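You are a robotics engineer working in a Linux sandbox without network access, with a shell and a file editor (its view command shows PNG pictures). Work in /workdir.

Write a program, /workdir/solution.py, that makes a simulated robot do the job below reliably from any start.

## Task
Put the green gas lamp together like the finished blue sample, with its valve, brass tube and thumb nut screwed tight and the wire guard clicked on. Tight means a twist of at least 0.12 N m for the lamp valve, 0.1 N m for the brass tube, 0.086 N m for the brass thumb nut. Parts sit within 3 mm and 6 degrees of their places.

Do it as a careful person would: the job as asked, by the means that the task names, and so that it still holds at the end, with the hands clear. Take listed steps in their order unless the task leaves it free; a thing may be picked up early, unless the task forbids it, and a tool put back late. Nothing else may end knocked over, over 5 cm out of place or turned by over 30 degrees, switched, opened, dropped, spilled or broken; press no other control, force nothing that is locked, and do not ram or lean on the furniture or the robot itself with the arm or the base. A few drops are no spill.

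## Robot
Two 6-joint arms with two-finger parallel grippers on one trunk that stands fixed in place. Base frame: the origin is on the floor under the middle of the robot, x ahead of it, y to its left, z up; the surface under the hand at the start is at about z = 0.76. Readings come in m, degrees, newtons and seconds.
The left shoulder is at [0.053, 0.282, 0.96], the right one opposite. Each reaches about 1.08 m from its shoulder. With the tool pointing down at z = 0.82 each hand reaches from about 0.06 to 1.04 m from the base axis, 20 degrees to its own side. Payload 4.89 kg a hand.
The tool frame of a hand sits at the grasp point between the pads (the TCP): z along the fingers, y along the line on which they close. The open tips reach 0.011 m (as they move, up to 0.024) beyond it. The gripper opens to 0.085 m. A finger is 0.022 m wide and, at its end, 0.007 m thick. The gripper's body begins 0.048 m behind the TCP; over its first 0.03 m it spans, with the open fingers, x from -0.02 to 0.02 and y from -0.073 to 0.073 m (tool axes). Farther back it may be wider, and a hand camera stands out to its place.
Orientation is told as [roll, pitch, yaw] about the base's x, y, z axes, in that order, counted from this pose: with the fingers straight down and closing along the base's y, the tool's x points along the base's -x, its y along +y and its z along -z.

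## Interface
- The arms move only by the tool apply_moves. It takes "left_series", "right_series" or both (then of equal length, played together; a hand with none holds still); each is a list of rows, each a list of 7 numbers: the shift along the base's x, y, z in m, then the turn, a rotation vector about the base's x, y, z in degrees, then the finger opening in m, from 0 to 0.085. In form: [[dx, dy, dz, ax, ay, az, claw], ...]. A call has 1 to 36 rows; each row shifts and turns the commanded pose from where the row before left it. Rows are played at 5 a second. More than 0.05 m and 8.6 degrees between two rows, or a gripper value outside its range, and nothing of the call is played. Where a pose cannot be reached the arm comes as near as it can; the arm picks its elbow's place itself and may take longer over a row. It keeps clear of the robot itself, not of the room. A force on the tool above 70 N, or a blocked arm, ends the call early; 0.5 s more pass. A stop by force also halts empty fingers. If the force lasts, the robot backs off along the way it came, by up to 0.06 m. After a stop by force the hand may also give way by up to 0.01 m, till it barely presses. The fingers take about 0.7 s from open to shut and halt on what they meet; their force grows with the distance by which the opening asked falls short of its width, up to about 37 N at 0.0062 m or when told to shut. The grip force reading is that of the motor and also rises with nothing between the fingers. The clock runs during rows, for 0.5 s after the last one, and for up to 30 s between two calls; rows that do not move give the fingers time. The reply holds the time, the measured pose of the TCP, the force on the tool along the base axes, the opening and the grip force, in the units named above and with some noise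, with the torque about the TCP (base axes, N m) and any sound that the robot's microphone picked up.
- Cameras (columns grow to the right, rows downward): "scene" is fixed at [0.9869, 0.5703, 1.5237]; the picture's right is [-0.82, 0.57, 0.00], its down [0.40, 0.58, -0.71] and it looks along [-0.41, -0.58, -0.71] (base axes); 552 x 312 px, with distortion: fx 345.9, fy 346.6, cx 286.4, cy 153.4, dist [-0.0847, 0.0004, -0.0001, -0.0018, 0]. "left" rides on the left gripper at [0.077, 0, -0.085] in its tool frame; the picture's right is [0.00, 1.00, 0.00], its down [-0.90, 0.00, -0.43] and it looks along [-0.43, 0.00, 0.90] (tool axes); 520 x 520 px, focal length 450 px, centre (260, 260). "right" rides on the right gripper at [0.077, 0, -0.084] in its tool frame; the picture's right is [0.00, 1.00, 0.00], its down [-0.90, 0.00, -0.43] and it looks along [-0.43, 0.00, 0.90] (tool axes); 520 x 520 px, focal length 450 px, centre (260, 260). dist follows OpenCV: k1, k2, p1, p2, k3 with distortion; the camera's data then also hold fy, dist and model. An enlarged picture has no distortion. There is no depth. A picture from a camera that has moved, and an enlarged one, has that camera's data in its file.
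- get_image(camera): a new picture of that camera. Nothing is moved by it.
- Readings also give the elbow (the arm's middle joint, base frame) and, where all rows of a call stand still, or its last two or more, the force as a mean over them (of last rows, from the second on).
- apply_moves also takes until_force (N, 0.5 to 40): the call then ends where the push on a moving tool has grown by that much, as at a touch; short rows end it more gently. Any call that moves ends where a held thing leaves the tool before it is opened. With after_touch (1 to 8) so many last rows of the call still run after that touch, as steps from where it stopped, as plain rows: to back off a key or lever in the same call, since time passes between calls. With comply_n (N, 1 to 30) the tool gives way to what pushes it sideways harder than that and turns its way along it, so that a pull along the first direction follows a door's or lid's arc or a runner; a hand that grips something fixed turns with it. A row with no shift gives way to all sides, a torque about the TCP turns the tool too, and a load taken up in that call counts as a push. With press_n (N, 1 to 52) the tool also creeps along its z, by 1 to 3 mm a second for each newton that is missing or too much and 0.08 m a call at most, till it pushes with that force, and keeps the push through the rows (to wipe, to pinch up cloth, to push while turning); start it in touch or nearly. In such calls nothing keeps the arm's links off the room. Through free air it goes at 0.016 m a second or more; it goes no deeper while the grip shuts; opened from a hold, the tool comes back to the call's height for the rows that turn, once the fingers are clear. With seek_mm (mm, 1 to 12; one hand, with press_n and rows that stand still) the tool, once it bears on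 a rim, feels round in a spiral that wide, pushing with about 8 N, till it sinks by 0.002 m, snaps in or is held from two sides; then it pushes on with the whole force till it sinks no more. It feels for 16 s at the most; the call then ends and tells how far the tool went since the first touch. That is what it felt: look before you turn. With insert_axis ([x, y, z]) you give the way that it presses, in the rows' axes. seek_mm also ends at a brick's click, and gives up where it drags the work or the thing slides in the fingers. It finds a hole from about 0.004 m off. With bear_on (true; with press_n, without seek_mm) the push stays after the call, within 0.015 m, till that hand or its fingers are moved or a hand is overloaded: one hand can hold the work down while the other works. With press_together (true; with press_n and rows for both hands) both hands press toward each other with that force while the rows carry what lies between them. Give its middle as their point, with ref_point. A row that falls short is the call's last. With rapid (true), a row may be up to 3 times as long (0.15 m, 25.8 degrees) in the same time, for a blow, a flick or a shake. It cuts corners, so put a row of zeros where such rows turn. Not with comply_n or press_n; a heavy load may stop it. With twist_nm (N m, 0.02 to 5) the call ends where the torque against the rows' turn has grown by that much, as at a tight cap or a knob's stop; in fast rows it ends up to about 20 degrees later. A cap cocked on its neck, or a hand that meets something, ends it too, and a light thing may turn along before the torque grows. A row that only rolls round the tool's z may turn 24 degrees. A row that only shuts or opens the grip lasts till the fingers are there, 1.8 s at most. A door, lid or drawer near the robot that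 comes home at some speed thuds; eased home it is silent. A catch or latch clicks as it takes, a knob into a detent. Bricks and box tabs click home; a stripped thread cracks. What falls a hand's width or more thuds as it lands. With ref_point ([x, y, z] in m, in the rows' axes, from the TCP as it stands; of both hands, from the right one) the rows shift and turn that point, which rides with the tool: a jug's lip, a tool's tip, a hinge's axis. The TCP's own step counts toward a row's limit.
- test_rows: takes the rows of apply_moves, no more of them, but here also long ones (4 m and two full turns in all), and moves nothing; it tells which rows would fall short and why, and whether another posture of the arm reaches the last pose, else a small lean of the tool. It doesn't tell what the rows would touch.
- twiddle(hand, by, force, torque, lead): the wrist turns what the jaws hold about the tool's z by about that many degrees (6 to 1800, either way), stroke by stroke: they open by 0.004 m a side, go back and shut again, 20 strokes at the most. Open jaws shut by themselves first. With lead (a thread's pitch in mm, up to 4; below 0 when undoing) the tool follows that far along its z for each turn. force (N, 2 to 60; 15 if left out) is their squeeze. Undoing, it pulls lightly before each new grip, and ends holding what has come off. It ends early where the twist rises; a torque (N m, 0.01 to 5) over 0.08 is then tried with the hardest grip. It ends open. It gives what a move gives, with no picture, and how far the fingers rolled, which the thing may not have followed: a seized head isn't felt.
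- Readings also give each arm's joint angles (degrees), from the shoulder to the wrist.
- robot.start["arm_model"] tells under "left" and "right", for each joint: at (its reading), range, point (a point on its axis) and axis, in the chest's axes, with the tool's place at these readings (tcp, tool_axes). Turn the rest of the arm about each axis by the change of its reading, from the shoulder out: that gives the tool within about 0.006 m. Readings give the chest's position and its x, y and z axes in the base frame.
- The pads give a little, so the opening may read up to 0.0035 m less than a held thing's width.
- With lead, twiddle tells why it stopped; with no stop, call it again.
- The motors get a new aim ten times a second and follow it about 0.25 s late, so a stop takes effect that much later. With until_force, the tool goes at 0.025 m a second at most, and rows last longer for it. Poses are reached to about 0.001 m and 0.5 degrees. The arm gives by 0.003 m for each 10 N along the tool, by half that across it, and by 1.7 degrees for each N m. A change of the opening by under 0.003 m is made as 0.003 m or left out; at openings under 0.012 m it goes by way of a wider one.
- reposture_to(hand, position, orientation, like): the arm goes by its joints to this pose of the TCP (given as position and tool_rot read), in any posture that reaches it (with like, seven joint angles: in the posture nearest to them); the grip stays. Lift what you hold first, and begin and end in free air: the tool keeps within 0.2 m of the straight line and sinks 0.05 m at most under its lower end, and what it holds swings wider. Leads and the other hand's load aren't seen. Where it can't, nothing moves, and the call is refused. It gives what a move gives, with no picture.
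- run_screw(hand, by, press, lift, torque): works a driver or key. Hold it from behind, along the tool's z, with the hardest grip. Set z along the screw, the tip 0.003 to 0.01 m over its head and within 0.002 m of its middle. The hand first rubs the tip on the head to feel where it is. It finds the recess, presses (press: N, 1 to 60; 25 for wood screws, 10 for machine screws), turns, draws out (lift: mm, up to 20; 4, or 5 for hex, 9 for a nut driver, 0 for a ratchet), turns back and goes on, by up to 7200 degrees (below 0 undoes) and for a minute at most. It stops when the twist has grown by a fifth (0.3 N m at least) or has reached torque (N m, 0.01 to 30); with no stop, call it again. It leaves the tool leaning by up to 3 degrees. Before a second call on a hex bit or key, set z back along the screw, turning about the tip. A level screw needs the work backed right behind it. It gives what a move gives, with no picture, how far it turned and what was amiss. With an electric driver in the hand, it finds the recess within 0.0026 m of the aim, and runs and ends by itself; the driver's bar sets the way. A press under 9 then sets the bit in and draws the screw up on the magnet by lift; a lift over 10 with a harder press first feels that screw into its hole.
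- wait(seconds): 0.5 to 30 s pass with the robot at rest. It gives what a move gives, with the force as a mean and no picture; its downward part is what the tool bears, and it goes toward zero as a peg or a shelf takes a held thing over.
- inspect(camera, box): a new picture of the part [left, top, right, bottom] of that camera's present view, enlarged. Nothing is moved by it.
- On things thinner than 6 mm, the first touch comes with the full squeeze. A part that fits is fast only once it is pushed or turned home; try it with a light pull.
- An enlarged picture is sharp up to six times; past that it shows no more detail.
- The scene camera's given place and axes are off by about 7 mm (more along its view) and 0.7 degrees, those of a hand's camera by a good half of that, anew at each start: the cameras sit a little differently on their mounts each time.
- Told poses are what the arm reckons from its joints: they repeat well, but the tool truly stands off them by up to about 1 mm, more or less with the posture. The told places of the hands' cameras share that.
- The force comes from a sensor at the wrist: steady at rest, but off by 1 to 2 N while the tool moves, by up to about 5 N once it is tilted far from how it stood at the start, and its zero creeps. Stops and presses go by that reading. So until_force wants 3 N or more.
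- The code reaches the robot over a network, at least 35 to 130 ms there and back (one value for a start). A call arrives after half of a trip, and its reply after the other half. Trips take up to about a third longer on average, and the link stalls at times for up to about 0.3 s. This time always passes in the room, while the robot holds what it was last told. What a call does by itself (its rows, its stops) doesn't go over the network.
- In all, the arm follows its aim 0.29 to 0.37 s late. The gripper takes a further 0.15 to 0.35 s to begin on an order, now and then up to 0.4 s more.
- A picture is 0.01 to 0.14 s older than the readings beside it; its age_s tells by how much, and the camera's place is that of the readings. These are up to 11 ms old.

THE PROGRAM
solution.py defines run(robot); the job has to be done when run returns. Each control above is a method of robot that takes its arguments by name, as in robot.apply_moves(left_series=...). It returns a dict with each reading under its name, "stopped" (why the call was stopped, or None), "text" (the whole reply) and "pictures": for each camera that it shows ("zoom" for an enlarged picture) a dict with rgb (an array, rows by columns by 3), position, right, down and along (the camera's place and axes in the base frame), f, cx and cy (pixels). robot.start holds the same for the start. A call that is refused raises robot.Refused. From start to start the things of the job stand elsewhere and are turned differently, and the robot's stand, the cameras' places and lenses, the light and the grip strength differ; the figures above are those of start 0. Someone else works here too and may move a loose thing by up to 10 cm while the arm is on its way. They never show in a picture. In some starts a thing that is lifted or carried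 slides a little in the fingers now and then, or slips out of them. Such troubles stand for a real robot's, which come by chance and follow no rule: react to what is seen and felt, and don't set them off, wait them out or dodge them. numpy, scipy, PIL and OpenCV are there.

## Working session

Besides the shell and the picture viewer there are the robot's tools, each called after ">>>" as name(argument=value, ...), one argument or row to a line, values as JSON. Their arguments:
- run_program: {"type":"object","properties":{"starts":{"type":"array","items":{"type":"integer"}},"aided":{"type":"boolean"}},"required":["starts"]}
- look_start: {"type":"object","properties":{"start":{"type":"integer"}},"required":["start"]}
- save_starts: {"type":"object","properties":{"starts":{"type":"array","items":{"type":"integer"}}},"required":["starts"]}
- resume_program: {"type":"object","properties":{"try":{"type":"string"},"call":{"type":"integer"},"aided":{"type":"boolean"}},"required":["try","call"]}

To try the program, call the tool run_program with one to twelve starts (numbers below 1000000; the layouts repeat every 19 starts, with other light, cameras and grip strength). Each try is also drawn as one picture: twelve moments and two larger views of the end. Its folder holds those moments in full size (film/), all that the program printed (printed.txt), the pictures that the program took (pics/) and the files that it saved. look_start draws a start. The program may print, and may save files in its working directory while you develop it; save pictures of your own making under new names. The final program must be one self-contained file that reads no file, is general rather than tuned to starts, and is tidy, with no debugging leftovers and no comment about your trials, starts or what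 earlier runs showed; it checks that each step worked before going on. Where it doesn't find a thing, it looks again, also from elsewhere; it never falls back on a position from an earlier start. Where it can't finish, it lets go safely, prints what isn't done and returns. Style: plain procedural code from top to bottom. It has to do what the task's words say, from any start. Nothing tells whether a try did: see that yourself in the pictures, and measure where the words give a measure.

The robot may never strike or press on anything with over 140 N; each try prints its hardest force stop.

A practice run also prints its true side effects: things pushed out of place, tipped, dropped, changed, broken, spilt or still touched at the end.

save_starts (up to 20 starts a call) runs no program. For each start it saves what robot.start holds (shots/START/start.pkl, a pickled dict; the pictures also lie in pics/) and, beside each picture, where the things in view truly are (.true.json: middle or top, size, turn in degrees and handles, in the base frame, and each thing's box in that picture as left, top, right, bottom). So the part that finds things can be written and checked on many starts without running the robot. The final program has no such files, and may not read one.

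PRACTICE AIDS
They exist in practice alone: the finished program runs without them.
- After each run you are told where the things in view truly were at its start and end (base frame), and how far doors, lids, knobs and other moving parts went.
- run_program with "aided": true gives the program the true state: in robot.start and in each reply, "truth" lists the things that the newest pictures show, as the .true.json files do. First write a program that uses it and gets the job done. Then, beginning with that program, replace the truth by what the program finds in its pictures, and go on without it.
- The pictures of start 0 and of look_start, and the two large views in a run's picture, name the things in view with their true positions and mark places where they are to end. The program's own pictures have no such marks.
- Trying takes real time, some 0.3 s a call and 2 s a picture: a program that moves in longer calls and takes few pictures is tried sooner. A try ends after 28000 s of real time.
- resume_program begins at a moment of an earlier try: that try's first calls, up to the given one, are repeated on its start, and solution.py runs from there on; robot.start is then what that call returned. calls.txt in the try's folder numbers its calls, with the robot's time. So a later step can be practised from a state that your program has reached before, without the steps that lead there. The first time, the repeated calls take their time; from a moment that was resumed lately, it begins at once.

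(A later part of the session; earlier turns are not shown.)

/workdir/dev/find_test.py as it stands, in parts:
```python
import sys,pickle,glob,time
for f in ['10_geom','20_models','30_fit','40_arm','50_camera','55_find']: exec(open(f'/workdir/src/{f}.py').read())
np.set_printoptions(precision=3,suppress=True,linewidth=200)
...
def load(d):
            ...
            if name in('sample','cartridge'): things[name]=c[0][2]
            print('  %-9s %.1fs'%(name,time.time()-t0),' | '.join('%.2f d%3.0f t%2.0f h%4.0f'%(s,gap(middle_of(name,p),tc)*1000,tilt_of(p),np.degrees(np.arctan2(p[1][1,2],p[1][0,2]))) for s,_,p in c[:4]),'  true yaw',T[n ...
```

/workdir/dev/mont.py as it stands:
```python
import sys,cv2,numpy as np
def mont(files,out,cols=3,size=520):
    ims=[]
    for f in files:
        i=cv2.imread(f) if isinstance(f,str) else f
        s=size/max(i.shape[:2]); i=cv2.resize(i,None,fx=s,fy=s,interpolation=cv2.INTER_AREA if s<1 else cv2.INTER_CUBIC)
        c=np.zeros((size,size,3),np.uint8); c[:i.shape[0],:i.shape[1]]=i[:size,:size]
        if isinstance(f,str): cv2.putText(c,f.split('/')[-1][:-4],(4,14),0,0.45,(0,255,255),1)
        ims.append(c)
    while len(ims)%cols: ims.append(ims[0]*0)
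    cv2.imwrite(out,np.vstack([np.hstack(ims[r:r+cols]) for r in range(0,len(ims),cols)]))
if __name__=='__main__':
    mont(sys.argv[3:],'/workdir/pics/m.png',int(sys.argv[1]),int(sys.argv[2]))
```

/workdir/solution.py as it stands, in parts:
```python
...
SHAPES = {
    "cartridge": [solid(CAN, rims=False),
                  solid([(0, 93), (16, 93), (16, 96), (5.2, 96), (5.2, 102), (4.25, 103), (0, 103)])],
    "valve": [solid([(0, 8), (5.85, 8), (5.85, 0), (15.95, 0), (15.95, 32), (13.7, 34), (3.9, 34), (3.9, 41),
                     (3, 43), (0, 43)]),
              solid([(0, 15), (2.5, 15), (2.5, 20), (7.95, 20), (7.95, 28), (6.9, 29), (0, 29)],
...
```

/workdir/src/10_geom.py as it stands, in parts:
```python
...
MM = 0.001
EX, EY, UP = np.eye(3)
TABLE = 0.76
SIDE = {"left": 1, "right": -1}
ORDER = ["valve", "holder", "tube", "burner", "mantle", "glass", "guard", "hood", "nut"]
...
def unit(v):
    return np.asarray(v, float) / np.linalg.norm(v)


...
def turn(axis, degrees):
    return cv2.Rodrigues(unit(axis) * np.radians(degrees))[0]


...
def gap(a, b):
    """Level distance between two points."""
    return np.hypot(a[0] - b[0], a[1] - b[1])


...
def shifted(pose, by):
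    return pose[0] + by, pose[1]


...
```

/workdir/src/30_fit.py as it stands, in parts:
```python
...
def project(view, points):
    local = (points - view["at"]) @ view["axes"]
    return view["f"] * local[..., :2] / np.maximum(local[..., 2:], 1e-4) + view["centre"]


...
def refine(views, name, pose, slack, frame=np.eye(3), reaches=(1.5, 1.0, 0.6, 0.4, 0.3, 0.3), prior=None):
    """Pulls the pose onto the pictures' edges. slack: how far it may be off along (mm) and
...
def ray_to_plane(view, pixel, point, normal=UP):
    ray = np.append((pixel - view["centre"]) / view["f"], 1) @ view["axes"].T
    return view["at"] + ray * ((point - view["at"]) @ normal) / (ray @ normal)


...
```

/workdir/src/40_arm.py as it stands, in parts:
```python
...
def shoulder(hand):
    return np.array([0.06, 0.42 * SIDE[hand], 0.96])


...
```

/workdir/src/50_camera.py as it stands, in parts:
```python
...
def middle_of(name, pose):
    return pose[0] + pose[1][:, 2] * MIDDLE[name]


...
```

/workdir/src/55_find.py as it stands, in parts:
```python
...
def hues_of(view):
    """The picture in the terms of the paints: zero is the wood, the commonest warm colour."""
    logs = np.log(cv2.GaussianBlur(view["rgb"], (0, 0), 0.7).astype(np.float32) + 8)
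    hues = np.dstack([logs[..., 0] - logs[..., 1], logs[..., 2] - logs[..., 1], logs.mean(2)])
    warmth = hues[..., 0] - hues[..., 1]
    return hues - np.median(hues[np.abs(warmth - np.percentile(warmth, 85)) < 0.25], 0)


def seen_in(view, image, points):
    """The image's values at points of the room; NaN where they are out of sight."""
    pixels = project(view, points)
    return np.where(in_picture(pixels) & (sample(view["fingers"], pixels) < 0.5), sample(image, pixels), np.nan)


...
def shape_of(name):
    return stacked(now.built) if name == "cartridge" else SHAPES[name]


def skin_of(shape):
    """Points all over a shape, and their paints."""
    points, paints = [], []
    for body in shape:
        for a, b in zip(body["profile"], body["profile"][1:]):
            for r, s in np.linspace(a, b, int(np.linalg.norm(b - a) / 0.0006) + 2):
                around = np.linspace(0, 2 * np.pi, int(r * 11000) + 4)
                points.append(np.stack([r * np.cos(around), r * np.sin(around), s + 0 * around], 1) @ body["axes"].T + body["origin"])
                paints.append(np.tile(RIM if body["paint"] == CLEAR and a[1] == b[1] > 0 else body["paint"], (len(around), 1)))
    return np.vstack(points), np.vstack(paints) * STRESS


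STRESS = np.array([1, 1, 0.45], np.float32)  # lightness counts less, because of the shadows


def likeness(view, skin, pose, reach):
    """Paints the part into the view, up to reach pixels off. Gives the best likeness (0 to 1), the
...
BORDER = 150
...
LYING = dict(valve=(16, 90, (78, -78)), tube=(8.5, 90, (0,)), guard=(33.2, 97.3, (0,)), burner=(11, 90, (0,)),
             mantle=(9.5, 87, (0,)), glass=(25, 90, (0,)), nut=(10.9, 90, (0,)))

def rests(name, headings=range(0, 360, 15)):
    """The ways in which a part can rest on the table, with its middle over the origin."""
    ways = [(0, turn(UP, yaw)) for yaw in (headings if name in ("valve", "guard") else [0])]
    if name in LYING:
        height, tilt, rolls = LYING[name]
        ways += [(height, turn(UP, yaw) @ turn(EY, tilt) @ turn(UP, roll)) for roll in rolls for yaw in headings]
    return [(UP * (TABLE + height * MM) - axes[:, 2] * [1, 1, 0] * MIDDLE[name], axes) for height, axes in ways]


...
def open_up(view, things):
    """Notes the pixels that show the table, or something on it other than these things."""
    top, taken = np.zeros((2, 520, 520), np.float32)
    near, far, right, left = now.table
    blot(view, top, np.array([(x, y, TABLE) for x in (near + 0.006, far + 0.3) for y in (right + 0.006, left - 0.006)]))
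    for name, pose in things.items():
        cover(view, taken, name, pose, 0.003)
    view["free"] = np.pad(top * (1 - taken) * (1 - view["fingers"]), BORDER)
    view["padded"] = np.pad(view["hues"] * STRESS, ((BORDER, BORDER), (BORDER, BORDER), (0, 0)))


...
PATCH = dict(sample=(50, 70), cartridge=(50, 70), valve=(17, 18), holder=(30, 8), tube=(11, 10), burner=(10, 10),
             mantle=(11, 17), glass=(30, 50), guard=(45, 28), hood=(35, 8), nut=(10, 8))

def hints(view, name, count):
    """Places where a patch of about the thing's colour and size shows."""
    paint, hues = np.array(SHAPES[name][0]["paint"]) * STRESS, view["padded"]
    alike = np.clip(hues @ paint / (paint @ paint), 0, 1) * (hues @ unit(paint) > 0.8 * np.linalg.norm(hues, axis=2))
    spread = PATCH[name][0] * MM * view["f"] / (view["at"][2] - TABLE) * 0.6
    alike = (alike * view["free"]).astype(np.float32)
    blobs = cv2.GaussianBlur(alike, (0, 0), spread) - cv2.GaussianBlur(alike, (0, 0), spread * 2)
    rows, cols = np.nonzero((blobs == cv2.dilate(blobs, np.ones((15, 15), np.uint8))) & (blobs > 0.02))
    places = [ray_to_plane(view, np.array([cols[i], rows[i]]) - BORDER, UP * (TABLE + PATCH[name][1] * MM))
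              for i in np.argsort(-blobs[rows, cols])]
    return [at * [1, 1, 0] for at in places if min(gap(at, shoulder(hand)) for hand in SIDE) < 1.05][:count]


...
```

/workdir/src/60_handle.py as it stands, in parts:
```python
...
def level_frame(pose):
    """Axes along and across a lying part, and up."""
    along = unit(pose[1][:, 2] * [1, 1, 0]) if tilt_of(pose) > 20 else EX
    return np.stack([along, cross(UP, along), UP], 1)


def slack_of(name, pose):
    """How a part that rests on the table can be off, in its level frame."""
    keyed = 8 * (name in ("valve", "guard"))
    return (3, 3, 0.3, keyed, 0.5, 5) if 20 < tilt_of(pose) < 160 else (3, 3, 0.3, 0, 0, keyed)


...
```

```bash
cd /workdir; python3 - <<'E'
s=open('src/55_find.py').read()
s=s.replace('''    return hues - np.median(hues[np.abs(warmth - np.percentile(warmth, 85)) < 0.25], 0)
''','''    return hues - np.median(hues[np.abs(warmth - np.percentile(warmth, 85)) < 0.25], 0)


def stressed(hues):
    """Lightness counts less than colour, and not at all on wood, where the shadows lie."""
    weight = 0.45 * np.clip(np.hypot(hues[..., 0], hues[..., 1]) * 5 - 0.6, 0, 1)
    return np.stack([hues[..., 0], hues[..., 1], hues[..., 2] * weight], -1).astype(np.float32)
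''')
s=s.replace('''    return np.vstack(points), np.vstack(paints) * STRESS


STRESS = np.array([1, 1, 0.45], np.float32)  # lightness counts less, because of the shadows
''','''    return np.vstack(points), stressed(np.vstack(paints))
''')
s=s.replace('/ 0.0006) + 2','/ 0.0008) + 2').replace('r * 11000','r * 8000')
s=s.replace('view["hues"] * STRESS','stressed(view["hues"])').replace('np.array(SHAPES[name][0]["paint"]) * STRESS','stressed(np.array(SHAPES[name][0]["paint"]))')
a=s.index('def hints')
s=s[:a]+'''def hints(view, name):
    """(strength, place, view) wherever a patch of about the thing's colour and size shows within reach."""
    paint, hues = stressed(np.array(SHAPES[name][0]["paint"])), view["padded"]
    alike = np.clip(hues @ paint / (paint @ paint), 0, 1) * (hues @ unit(paint) > 0.8 * np.linalg.norm(hues, axis=2))
    spread = PATCH[name][0] * MM * view["f"] / (view["at"][2] - TABLE) * 0.6
    alike = cv2.resize((alike * view["free"]).astype(np.float32), None, fx=0.5, fy=0.5, interpolation=cv2.INTER_AREA)
    blobs = cv2.GaussianBlur(alike, (0, 0), spread / 2) - cv2.GaussianBlur(alike, (0, 0), spread)
    for row, col in np.argwhere((blobs == cv2.dilate(blobs, np.ones((9, 9), np.uint8))) & (blobs > 0.02)):
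        at = ray_to_plane(view, np.array([col, row]) * 2 + 0.5 - BORDER, UP * (TABLE + PATCH[name][1] * MM)) * [1, 1, 0]
        if min(gap(at, shoulder(hand)) for hand in SIDE) < 1.02:
            yield blobs[row, col], at, view


def candidates(views, name):
    """(score, name, pose) for the places where the thing might be."""
    skin, ways, tried, found = skin_of(shape_of(name)), rests(name), [], []
    for _, at, view in sorted((hint for view in views for hint in hints(view, name)), key=lambda hint: -hint[0]):
        if len(tried) >= 12 or any(gap(at, other) < PATCH[name][0] * MM / 2 + 0.004 for other in tried):
            continue
        tried.append(at)
        trials = [(*likeness(view, skin, shifted(way, at), 8 + PATCH[name][0] // 2), shifted(way, at)) for way in ways]
        score, _, shift, pose = max(trials, key=lambda trial: trial[0] * min(trial[1] + 0.4, 1))
        if score < 0.45:
            continue
        middle = middle_of(name, pose)
        pose = shifted(pose, ray_to_plane(view, project(view, middle) + shift, middle) - middle)
        pose, match = refine([view], name, pose, slack_of(name, pose), level_frame(pose), (4, 3, 2, 2)) if name in ORDER else (pose, 1)
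        scores, shares = np.array([likeness(other, skin, pose, 12)[:2] for other in views]).T
        found.append((scores @ shares ** 2 / ((shares ** 2).sum() + 0.12), name, pose, match))
    return found
'''
s=s.replace('''def rests(name, headings=range(0, 360, 15)):
    """The ways in which a part can rest on the table, with its middle over the origin."""
    ways = [(0, turn(UP, yaw)) for yaw in (headings if name in ("valve", "guard") else [0])]
    if name in LYING:
        height, tilt, rolls = LYING[name]
''','''def rests(name):
    """The ways in which a part can rest on the table, with its middle over the origin."""
    ways = [(0, turn(UP, yaw)) for yaw in range(0, dict(valve=360, guard=90).get(name, 1), 30)]
    if name in LYING:
        height, tilt, rolls = LYING[name]
        headings = range(0, 180 if name in ("glass", "nut") else 360, 15 if name == "guard" else 20)
''')
open('src/55_find.py','w').write(s)
s=open('dev/find_test.py').read()
s=s.replace("'55_find']","'55_find','60_handle']").replace("'%.2f d%3.0f t%2.0f h%4.0f'%(s,","'%.2f m%.2f d%3.0f t%2.0f h%4.0f'%(s,m,").replace("for s,_,p in c[:4]","for s,_,p,m in c[:3]")
open('dev/find_test.py','w').write(s)
E
time python3 dev/find_test.py 8 | grep -v 'hood\|sample\|cartr\|holder'
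```

```text
/workdir/runs/007_start20 [ 0.635  1.155 -0.68   0.45 ]
  valve     3.1s 0.82 m0.88 d  6 t90 h -33 | 0.50 m0.51 d543 t90 h  -0 | 0.49 m0.54 d529 t90 h  -1   true yaw 59.0
  tube      0.8s 0.79 m0.98 d  9 t90 h 133 | 0.78 m0.83 d  6 t90 h 137 | 0.75 m0.39 d 55 t 0 h 112   true yaw 132.0
  burner    0.8s 0.73 m0.98 d  5 t 0 h 112 | 0.56 m0.41 d 98 t90 h  34 | 0.56 m0.41 d 98 t90 h  35   true yaw 
  mantle    1.0s 0.92 m0.76 d  7 t 0 h-106 | 0.92 m0.69 d  6 t 0 h-138 | 0.74 m0.54 d342 t87 h  22   true yaw 
  glass     1.8s 0.83 m0.72 d  6 t 0 h -57 | 0.48 m0.28 d418 t90 h  -1 | 0.48 m0.33 d139 t 0 h-157   true yaw 
  guard     4.0s 0.88 m0.95 d  4 t98 h 138 | 0.88 m0.95 d  5 t98 h 138 | 0.56 m0.42 d186 t97 h-165   true yaw 138.0
  nut       0.4s 0.81 m0.85 d  8 t 0 h  18 | 0.71 m0.68 d 72 t 0 h -98   true yaw 
/workdir/runs/007_start21 [ 0.63   1.155 -0.68   0.395]
  valve     3.1s 0.84 m0.85 d  6 t90 h-117 | 0.84 m0.86 d  8 t90 h-117 | 0.42 m0.44 d152 t90 h 102   true yaw -27.0
  tube      0.7s 0.75 m0.32 d192 t 0 h-177 | 0.73 m0.85 d  6 t90 h-162   true yaw -161.0
  burner    0.8s 0.71 m0.92 d  3 t 0 h 131 | 0.58 m0.34 d313 t 0 h-176 | 0.57 m0.41 d311 t90 h  -1   true yaw 
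  mantle    1.0s 0.86 m0.71 d 14 t87 h -39 | 0.77 m0.56 d327 t87 h -40 | 0.77 m0.41 d342 t87 h-141   true yaw 
  glass     2.0s 0.83 m0.78 d  7 t 0 h -59 | 0.83 m0.76 d  4 t 0 h  74 | 0.50 m0.07 d106 t90 h 101   true yaw 
  guard     3.6s 0.86 m0.87 d  5 t97 h  62 | 0.58 m0.35 d234 t97 h  60 | 0.51 m0.28 d219 t97 h  90   true yaw 63.0
  nut       0.4s 0.80 m0.72 d  4 t 0 h-158 | 0.69 m0.62 d202 t90 h   1   true yaw 
/workdir/runs/007_start25 [ 0.635  1.155 -0.68   0.345]
  valve     3.3s 0.83 m0.88 d  6 t90 h-155 | 0.43 m0.18 d318 t90 h  20 | 0.40 m0.59 d316 t90 h -55   true yaw -63.0
  tube      0.8s 0.69 m0.31 d176 t 0 h-156 | 0.67 m0.88 d  2 t90 h -45   true yaw -48.0
  burner    0.7s 0.72 m0.93 d  2 t 0 h 104 | 0.57 m0.30 d 79 t 0 h 106 | 0.55 m0.40 d 74 t90 h -95   true yaw 
  mantle    1.0s 0.91 m0.67 d  4 t 0 h  72 | 0.78 m0.37 d154 t87 h-162 | 0.78 m0.49 d159 t87 h  99   true yaw 
  glass     2.0s 0.83 m0.73 d  2 t 0 h-136 | 0.83 m0.74 d  1 t 0 h 109 | 0.66 m0.27 d724 t90 h  40   true yaw 
  guard     3.7s 0.85 m0.74 d  6 t97 h 136 | 0.63 m0.50 d185 t 0 h -21 | 0.56 m0.27 d111 t98 h  75   true yaw 138.0
  nut       0.4s 0.74 m0.78 d  4 t 0 h  27 | 0.60 m0.62 d184 t90 h  42   true yaw 
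/workdir/runs/007_start27 [ 0.635  1.155 -0.68   0.35 ]
  valve     3.4s 0.83 m0.91 d  8 t90 h-137 | 0.44 m0.58 d327 t90 h  98 | 0.43 m0.36 d430 t90 h  81   true yaw -47.0
  tube      0.8s 0.72 m0.36 d 55 t 0 h 105 | 0.71 m0.88 d  4 t90 h -78   true yaw -78.0
  burner    0.8s 0.78 m0.91 d  1 t 0 h 120 | 0.58 m0.34 d134 t 0 h  19 | 0.56 m0.32 d135 t90 h  15   true yaw 
  mantle    1.0s 0.91 m0.78 d  3 t 0 h -41 | 0.75 m0.48 d445 t87 h -23 | 0.75 m0.43 d424 t87 h 140   true yaw 
  glass     2.1s 0.80 m0.69 d  6 t 0 h 153 | 0.62 m0.34 d502 t90 h  99 | 0.59 m0.10 d284 t90 h  78   true yaw 
  guard     4.2s 0.83 m0.77 d  1 t98 h  89 | 0.61 m0.35 d 88 t97 h 105 | 0.60 m0.50 d 26 t98 h -88   true yaw 88.0
  nut       0.4s 0.76 m0.82 d  3 t 0 h  -3 | 0.65 m0.60 d 53 t90 h 163   true yaw 
/workdir/runs/007_start28 [ 0.585  1.155 -0.68   0.445]
  valve     3.1s 0.80 m0.80 d 10 t90 h  44 | 0.44 m0.48 d585 t90 h  80 | 0.44 m0.37 d582 t90 h -78   true yaw 136.0
  tube      0.8s 0.78 m0.90 d  4 t90 h-117 | 0.76 m0.39 d180 t 0 h 137 | 0.66 m0.70 d 17 t 0 h  82   true yaw -117.0
  burner    0.7s 0.73 m0.91 d  8 t 0 h  88 | 0.60 m0.39 d195 t90 h  -6 | 0.57 m0.35 d200 t90 h-160   true yaw 
  mantle    1.0s 0.91 m0.55 d  3 t 0 h 140 | 0.80 m0.55 d109 t 0 h  96 | 0.79 m0.51 d177 t87 h 143   true yaw 
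  glass     1.8s 0.83 m0.64 d  6 t 0 h -15 | 0.83 m0.71 d  4 t 0 h  17 | 0.46 m0.62 d 77 t 0 h  46   true yaw 
  guard     4.3s 0.88 m0.92 d  4 t98 h-134 | 0.88 m0.62 d  5 t97 h-135 | 0.60 m0.35 d342 t97 h-150   true yaw -134.0
  nut       0.4s 0.80 m0.83 d  3 t 0 h  90 | 0.69 m0.76 d189 t90 h 156 | 0.65 m0.73 d199 t90 h  44   true yaw 
/workdir/runs/007_start31 [ 0.59   1.155 -0.675  0.395]
  valve     2.6s 0.82 m0.87 d 12 t90 h  55 | 0.43 m0.36 d543 t90 h-100 | 0.42 m0.36 d559 t90 h 100   true yaw 145.0
  tube      0.7s 0.75 m0.38 d 70 t 0 h -74 | 0.74 m0.84 d  9 t90 h 124   true yaw 126.0
  burner    0.7s 0.75 m0.94 d  8 t 0 h  37 | 0.57 m0.49 d119 t90 h  -7 | 0.57 m0.39 d118 t90 h  -5   true yaw 
  mantle    0.9s 0.91 m0.82 d  7 t 0 h 135 | 0.77 m0.72 d244 t87 h -95 | 0.76 m0.45 d340 t87 h 143   true yaw 
  glass     1.9s 0.78 m0.68 d  5 t 0 h -90 | 0.78 m0.67 d  8 t 0 h 126 | 0.68 m0.33 d322 t 0 h 170   true yaw 
  guard     3.9s 0.88 m0.87 d  4 t97 h  59 | 0.59 m0.54 d143 t 0 h  41 | 0.57 m0.22 d113 t97 h 106   true yaw 60.0
  nut       0.4s 0.79 m0.80 d  7 t 0 h  24 | 0.67 m0.61 d 55 t90 h  42   true yaw 
/workdir/runs/007_start33 [ 0.585  1.155 -0.675  0.45 ]
  valve     3.1s 0.84 m0.90 d  7 t90 h-126 | 0.47 m0.55 d130 t90 h  59 | 0.45 m0.47 d111 t90 h  -4   true yaw -37.0
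  tube      0.7s 0.75 m0.37 d 74 t 0 h  20 | 0.74 m0.91 d  5 t90 h  77   true yaw 76.0
  burner    0.7s 0.80 m0.92 d  4 t 0 h  54 | 0.57 m0.47 d180 t90 h  -8 | 0.56 m0.30 d175 t90 h -18   true yaw 
  mantle    0.9s 0.91 m0.79 d  3 t 0 h  -5 | 0.75 m0.46 d269 t87 h  80 | 0.75 m0.58 d 69 t87 h 140   true yaw 
  glass     1.7s 0.84 m0.77 d  4 t 0 h  34 | 0.83 m0.70 d  4 t 0 h  65 | 0.47 m0.16 d404 t90 h  41   true yaw 
  guard     3.8s 0.89 m0.93 d  5 t97 h-166 | 0.62 m0.38 d 32 t97 h  16 | 0.55 m0.17 d794 t97 h  -1   true yaw -166.0
  nut       0.4s 0.79 m0.87 d  5 t 0 h-168 | 0.70 m0.59 d 65 t 0 h-135 | 0.69 m0.59 d 81 t 0 h 174   true yaw 
/workdir/runs/007_start37 [ 0.68   1.155 -0.685  0.3  ]Traceback (most recent call last):
  File "/workdir/dev/find_test.py", line 22, in <module>
    t0=time.time(); c=sorted(candidates(views,name),key=lambda e:-e[0]); tc=T[name]['centre']
                                                                            ~^^^^^^
KeyError: 'sample'

real	1m45.866s
user	1m58.299s
sys	0m0.452s
```

```bash
cd /workdir; python3 dev/mont.py 4 490 runs/007_start37/v_{left1,left0,right0,right1}.png runs/007_start25/v_{left1,left0,right0,right1}.png; python3 -c "
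import pickle
for t in pickle.load(open('runs/007_start37/v_right0.pkl','rb'))[1]: print(t['name'],t['centre'])"
```

```text
green gas cartridge [0.927, -0.166, 0.811]
glass holder [0.866, 0.2, 0.767]
clay burner [0.838, -0.389, 0.77]
gas mantle [0.716, -0.291, 0.776]
lamp glass [0.728, -0.01, 0.799]
green lamp hood [0.951, 0.067, 0.771]
lamp valve [0.8, -0.213, 0.774]
brass tube [0.769, -0.098, 0.768]
wire guard [0.84, 0.008, 0.786]
brass thumb nut [0.777, -0.332, 0.766]
```

View /workdir/pics/m.png

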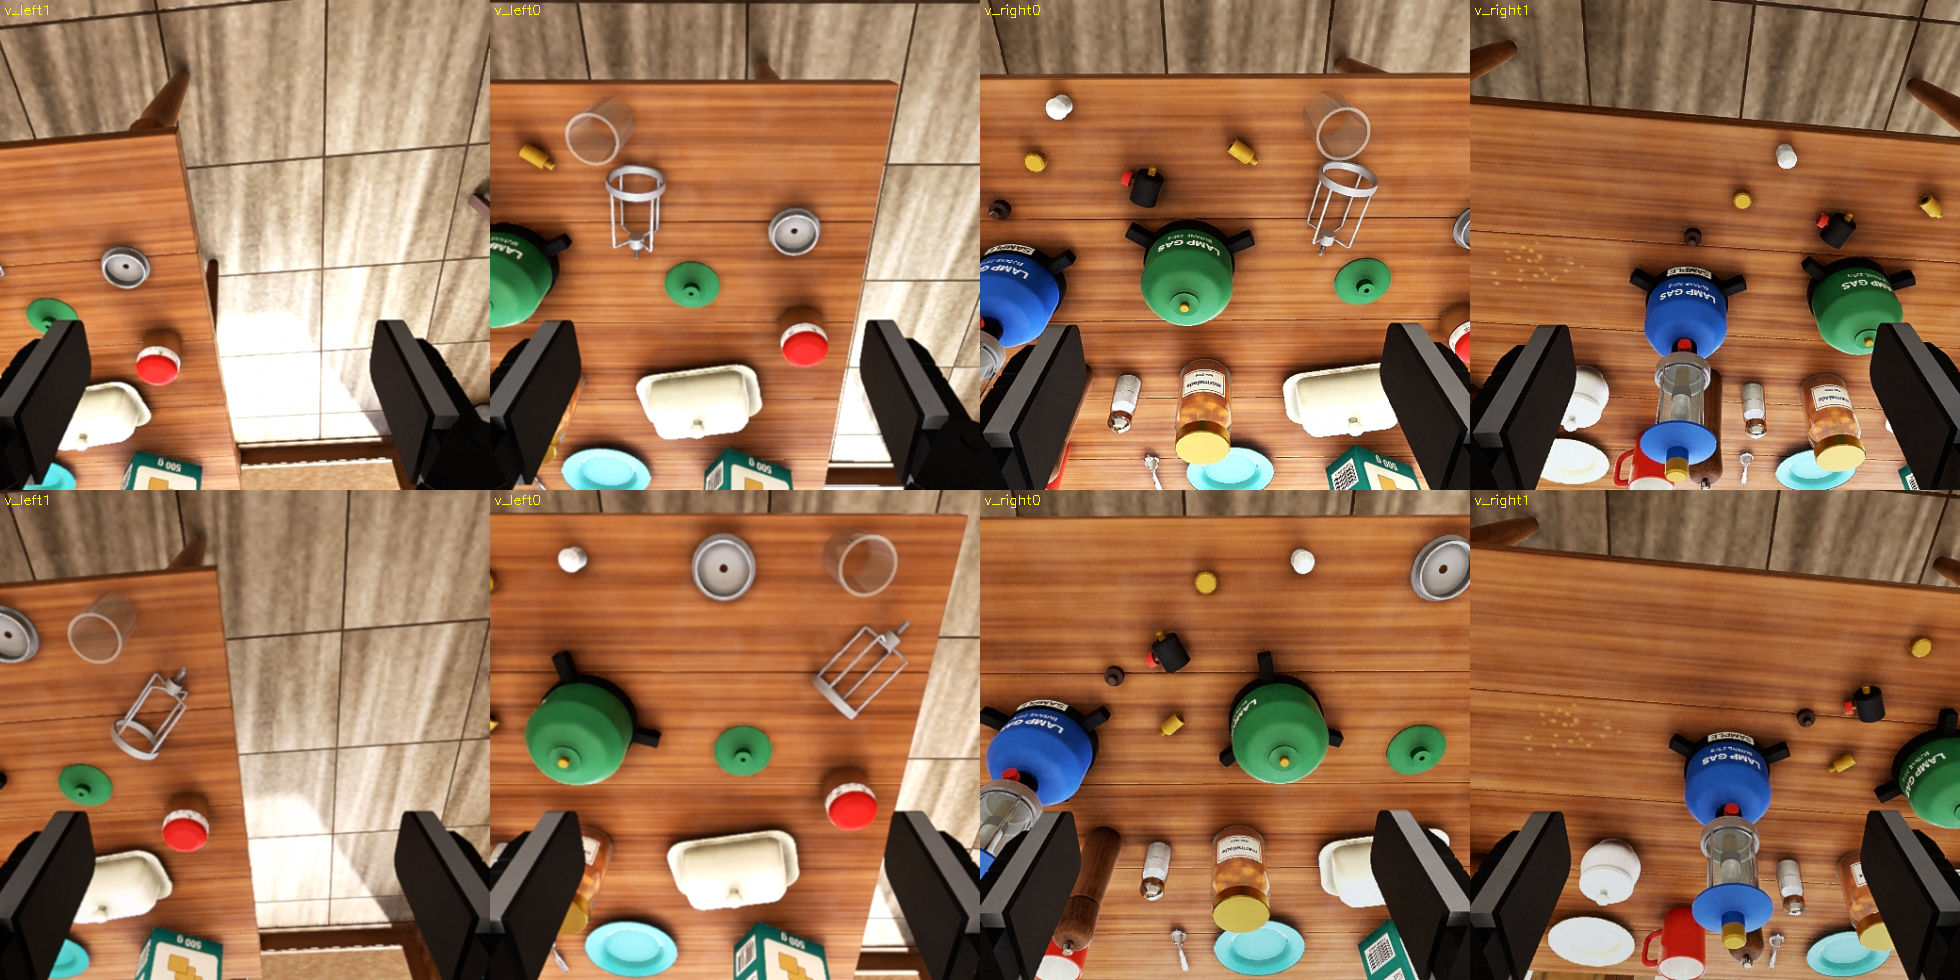

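```bash
cd /workdir; for r in 020 021 022; do echo == $r; grep -v "^  o0\|TRUE" runs/${r}_start5/printed.txt | cut -c1-230 | tail -32; done; grep -n "def run" -A30 runs/022_start5/solution.py | cut -c1-240; python3 - <<'E'
import json
for s in (0,1,5):
  for t in json.load(open(f'/workdir/shots/{s}/pics/000_scene.true.json'))['things']:
    if 'cartridge' in t['name'] or 'blue' in t['name']: print({k:v for k,v in t.items() if k!='box'})
E
```

```text
== 020
fetch hood left 0.019395331481309373
  picked t 599.9 [0.7497, 0.1487, 0.8259] [0.1, 0.1, -15.1] F [-0.3, 0.3, -1.1] T [-0.06, -0.06, -0.02] w 0.0205 43.4 
hover [ 0.1301 -0.4466 29.9525]
touch True [ 0.6301 -0.4466 -0.3475]
  touch t 614.6 [0.7428, -0.0123, 1.016] [0.1, -0.1, 44.9] F [-0.3, 0.5, 0.6] T [-0.06, -0.06, 0.0] w 0.0205 43.0 stopped in row 22 (left hand): the force on the tool changed by as much as was asked; the 
SAVED i 618.3
fetch nut right 0.01944786795653276
  picked t 636.2 [0.7173, -0.2402, 0.8168] [0.0, 0.0, 0.1] F [-0.3, -0.7, 0.0] T [0.11, -0.03, -0.02] w 0.0217 42.5 
Traceback (most recent call last):
  File "solution.py", line 819, in run
    h=fetch('nut'); seat=put_on(h,'guard',.006); save('j')
                         ~~~~~~^^^^^^^^^^^^^^^^
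  File "solution.py", line 807, in put_on
    now.things[target]=measure(h,target,c,.004); check_hold(h)
                       ~~~~~~~^^^^^^^^^^^^^^^^^
  File "solution.py", line 678, in measure
    raise Setback(f"the {name} doesn't show where it was")
<run_path>.Setback: the guard doesn't show where it was
== 021
fetch nut right 0.01944786795653276
  picked t 636.6 [0.7175, -0.2403, 0.8173] [0.0, 0.0, 0.1] F [-0.3, -0.7, -0.4] T [0.12, -0.03, -0.02] w 0.0217 42.9 
hover [-0.4302 -0.1181 10.1982]
touch True [-0.4302 -0.0181  4.8982]
  touch t 647.5 [0.7418, -0.0119, 1.0343] [0.1, 0.1, -15.2] F [-0.3, -1.0, 1.1] T [0.14, -0.01, 0.01] w 0.0217 42.6 stopped in row 5 (right hand): the force on the tool changed by as much as was asked; the 
SAVED j 647.5
  tw t 713.4 [0.7417, -0.0119, 1.0312] [0.0, 0.0, -124.7] F [-0.4, -0.2, 0.7] T [0.04, -0.05, 0.0] w 0.0323 0.1 
     ['fingers rolled: 1010.0', 'strokes: 7']
[-0.5302 -0.0181  1.7982]
  tw t 777.8 [0.7419, -0.0123, 1.029] [-0.3, 0.0, -134.6] F [-0.6, -0.6, 0.4] T [0.1, -0.06, 0.0] w 0.0323 0.0 
     ['fingers rolled: 910.0', 'strokes: 6']
[-0.3302 -0.4181 -0.4018]
  tw t 799.1 [0.7418, -0.0124, 1.029] [-0.3, 0.0, 22.6] F [-0.3, -0.6, 0.6] T [0.09, -0.04, 0.0] w 0.0323 0.1 the twist at the wrist rose to the torque asked for
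     ['fingers rolled: 18.0', 'strokes: 2', 'stopped: the twist at the wrist rose to the torque asked for']
[-0.4302 -0.5181 -0.4018]
SAVED k 799.1
  shut t 802.2 [0.7418, -0.0124, 1.0291] [-0.3, 0.0, 22.6] F [0.1, -0.6, 0.6] T [0.09, 0.02, 0.0] w 0.0217 43.0 
1 [-0.3, 0.0, 20.7] [0.09, -0.01, 0.07] [-0.2, -0.6, 0.3] []
2 [-0.3, 0.0, 18.8] [0.12, 0.09, 0.1] [0.5, -0.8, 0.5] []
3 [-0.3, 0.0, 16.9] [0.12, -0.06, 0.11] [-0.5, -0.8, 1.0] []
4 [-0.3, 0.0, 14.9] [0.18, -0.04, 0.12] [-0.4, -1.1, 0.9] []
5 [-0.3, 0.0, 13.1] [0.1, -0.09, 0.12] [-0.7, -0.6, 0.6] []
6 [-0.3, 0.0, 11.1] [0.04, -0.06, 0.13] [-0.5, -0.2, 0.1] []
== 022
  shut t 384.4 [0.7413, -0.012, 0.9266] [-0.4, -0.4, 72.0] F [-0.1, -0.7, 0.4] T [0.11, -0.01, -0.02] w 0.0167 42.5 
1 67.4 0.9265 0.19 [-2.4, -2.0, 15.1] []
2 62.3 0.9265 0.24 [-2.6, -2.5, 14.9] []
3 57.5 0.9264 0.19 [-2.4, -2.0, 14.4] []
4 52.3 0.9264 0.18 [-1.9, -2.0, 14.4] []
5 47.1 0.9263 0.12 [-2.1, -0.2, 14.3] []
6 42.4 0.9263 0.16 [-2.2, -2.6, 14.9] []
7 37.3 0.9263 0.22 [-2.8, 0.2, 14.1] []
8 32.4 0.9263 0.19 [-1.9, 0.5, 15.5] []
9 27.3 0.9264 0.14 [0.6, 0.5, 15.0] []
10 22.2 0.9264 0.12 [0.9, 1.2, 14.6] []
11 17.2 0.9264 0.19 [0.2, -0.2, 15.1] []
12 12.4 0.9264 0.19 [0.7, 0.5, 15.0] []
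13 7.1 0.9263 0.16 [0.1, -2.0, 14.8] []
14 2.5 0.926 0.2 [0.3, -1.4, 13.9] []
15 -2.7 0.9257 0.14 [0.7, -1.6, 13.9] []
16 -7.5 0.9252 0.24 [1.0, -2.0, 14.9] []
815:def run(robot):
816-    init(robot); h='right'
817-    a=now.aim[h]; set_claw(h,0); call('wait',seconds=1); show(h,'shut'); tr(0,'tube','holder','valve','cartridge')
818-    for k in range(1,17):
819-        play(h,[(a[0],turn(UP,-5*k)@a[1])]*3,press_n=15); r=now.reading; print(k,r[h+'_tool_rot'][2],r[h+'_position'][2],r[h+'_torque'][2],r[h+'_ft_force'],[l for l in r['text'].split('\n') if 'heard' in l])
820-        if k%4==0: tr(k,'tube','holder','valve','cartridge')
{'name': 'green gas cartridge', 'centre': [0.842, 0.012, 0.811], 'size': [0.16, 0.146, 0.103], 'yaw': 178.0, 'tilt': 0, 'foot_top_z': [0.76, 0.863]}
{'name': 'finished blue gas lamp', 'centre': [0.86, -0.19, 0.887], 'size': [0.16, 0.146, 0.255], 'yaw': -90.0, 'tilt': 0, 'foot_top_z': [0.76, 1.015]}
{'name': 'green gas cartridge', 'centre': [0.927, -0.041, 0.811], 'size': [0.16, 0.146, 0.103], 'yaw': 11.0, 'tilt': 0, 'foot_top_z': [0.76, 0.863]}
{'name': 'finished blue gas lamp', 'centre': [0.91, -0.24, 0.887], 'size': [0.16, 0.146, 0.255], 'yaw': -90.0, 'tilt': 0, 'foot_top_z': [0.76, 1.015]}
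{'name': 'green gas cartridge', 'centre': [0.755, -0.02, 0.811], 'size': [0.16, 0.146, 0.103], 'yaw': -90.0, 'tilt': 0, 'foot_top_z': [0.76, 0.863]}
{'name': 'finished blue gas lamp', 'centre': [0.86, -0.29, 0.887], 'size': [0.16, 0.146, 0.255], 'yaw': -90.0, 'tilt': 0, 'foot_top_z': [0.76, 1.015]}
```

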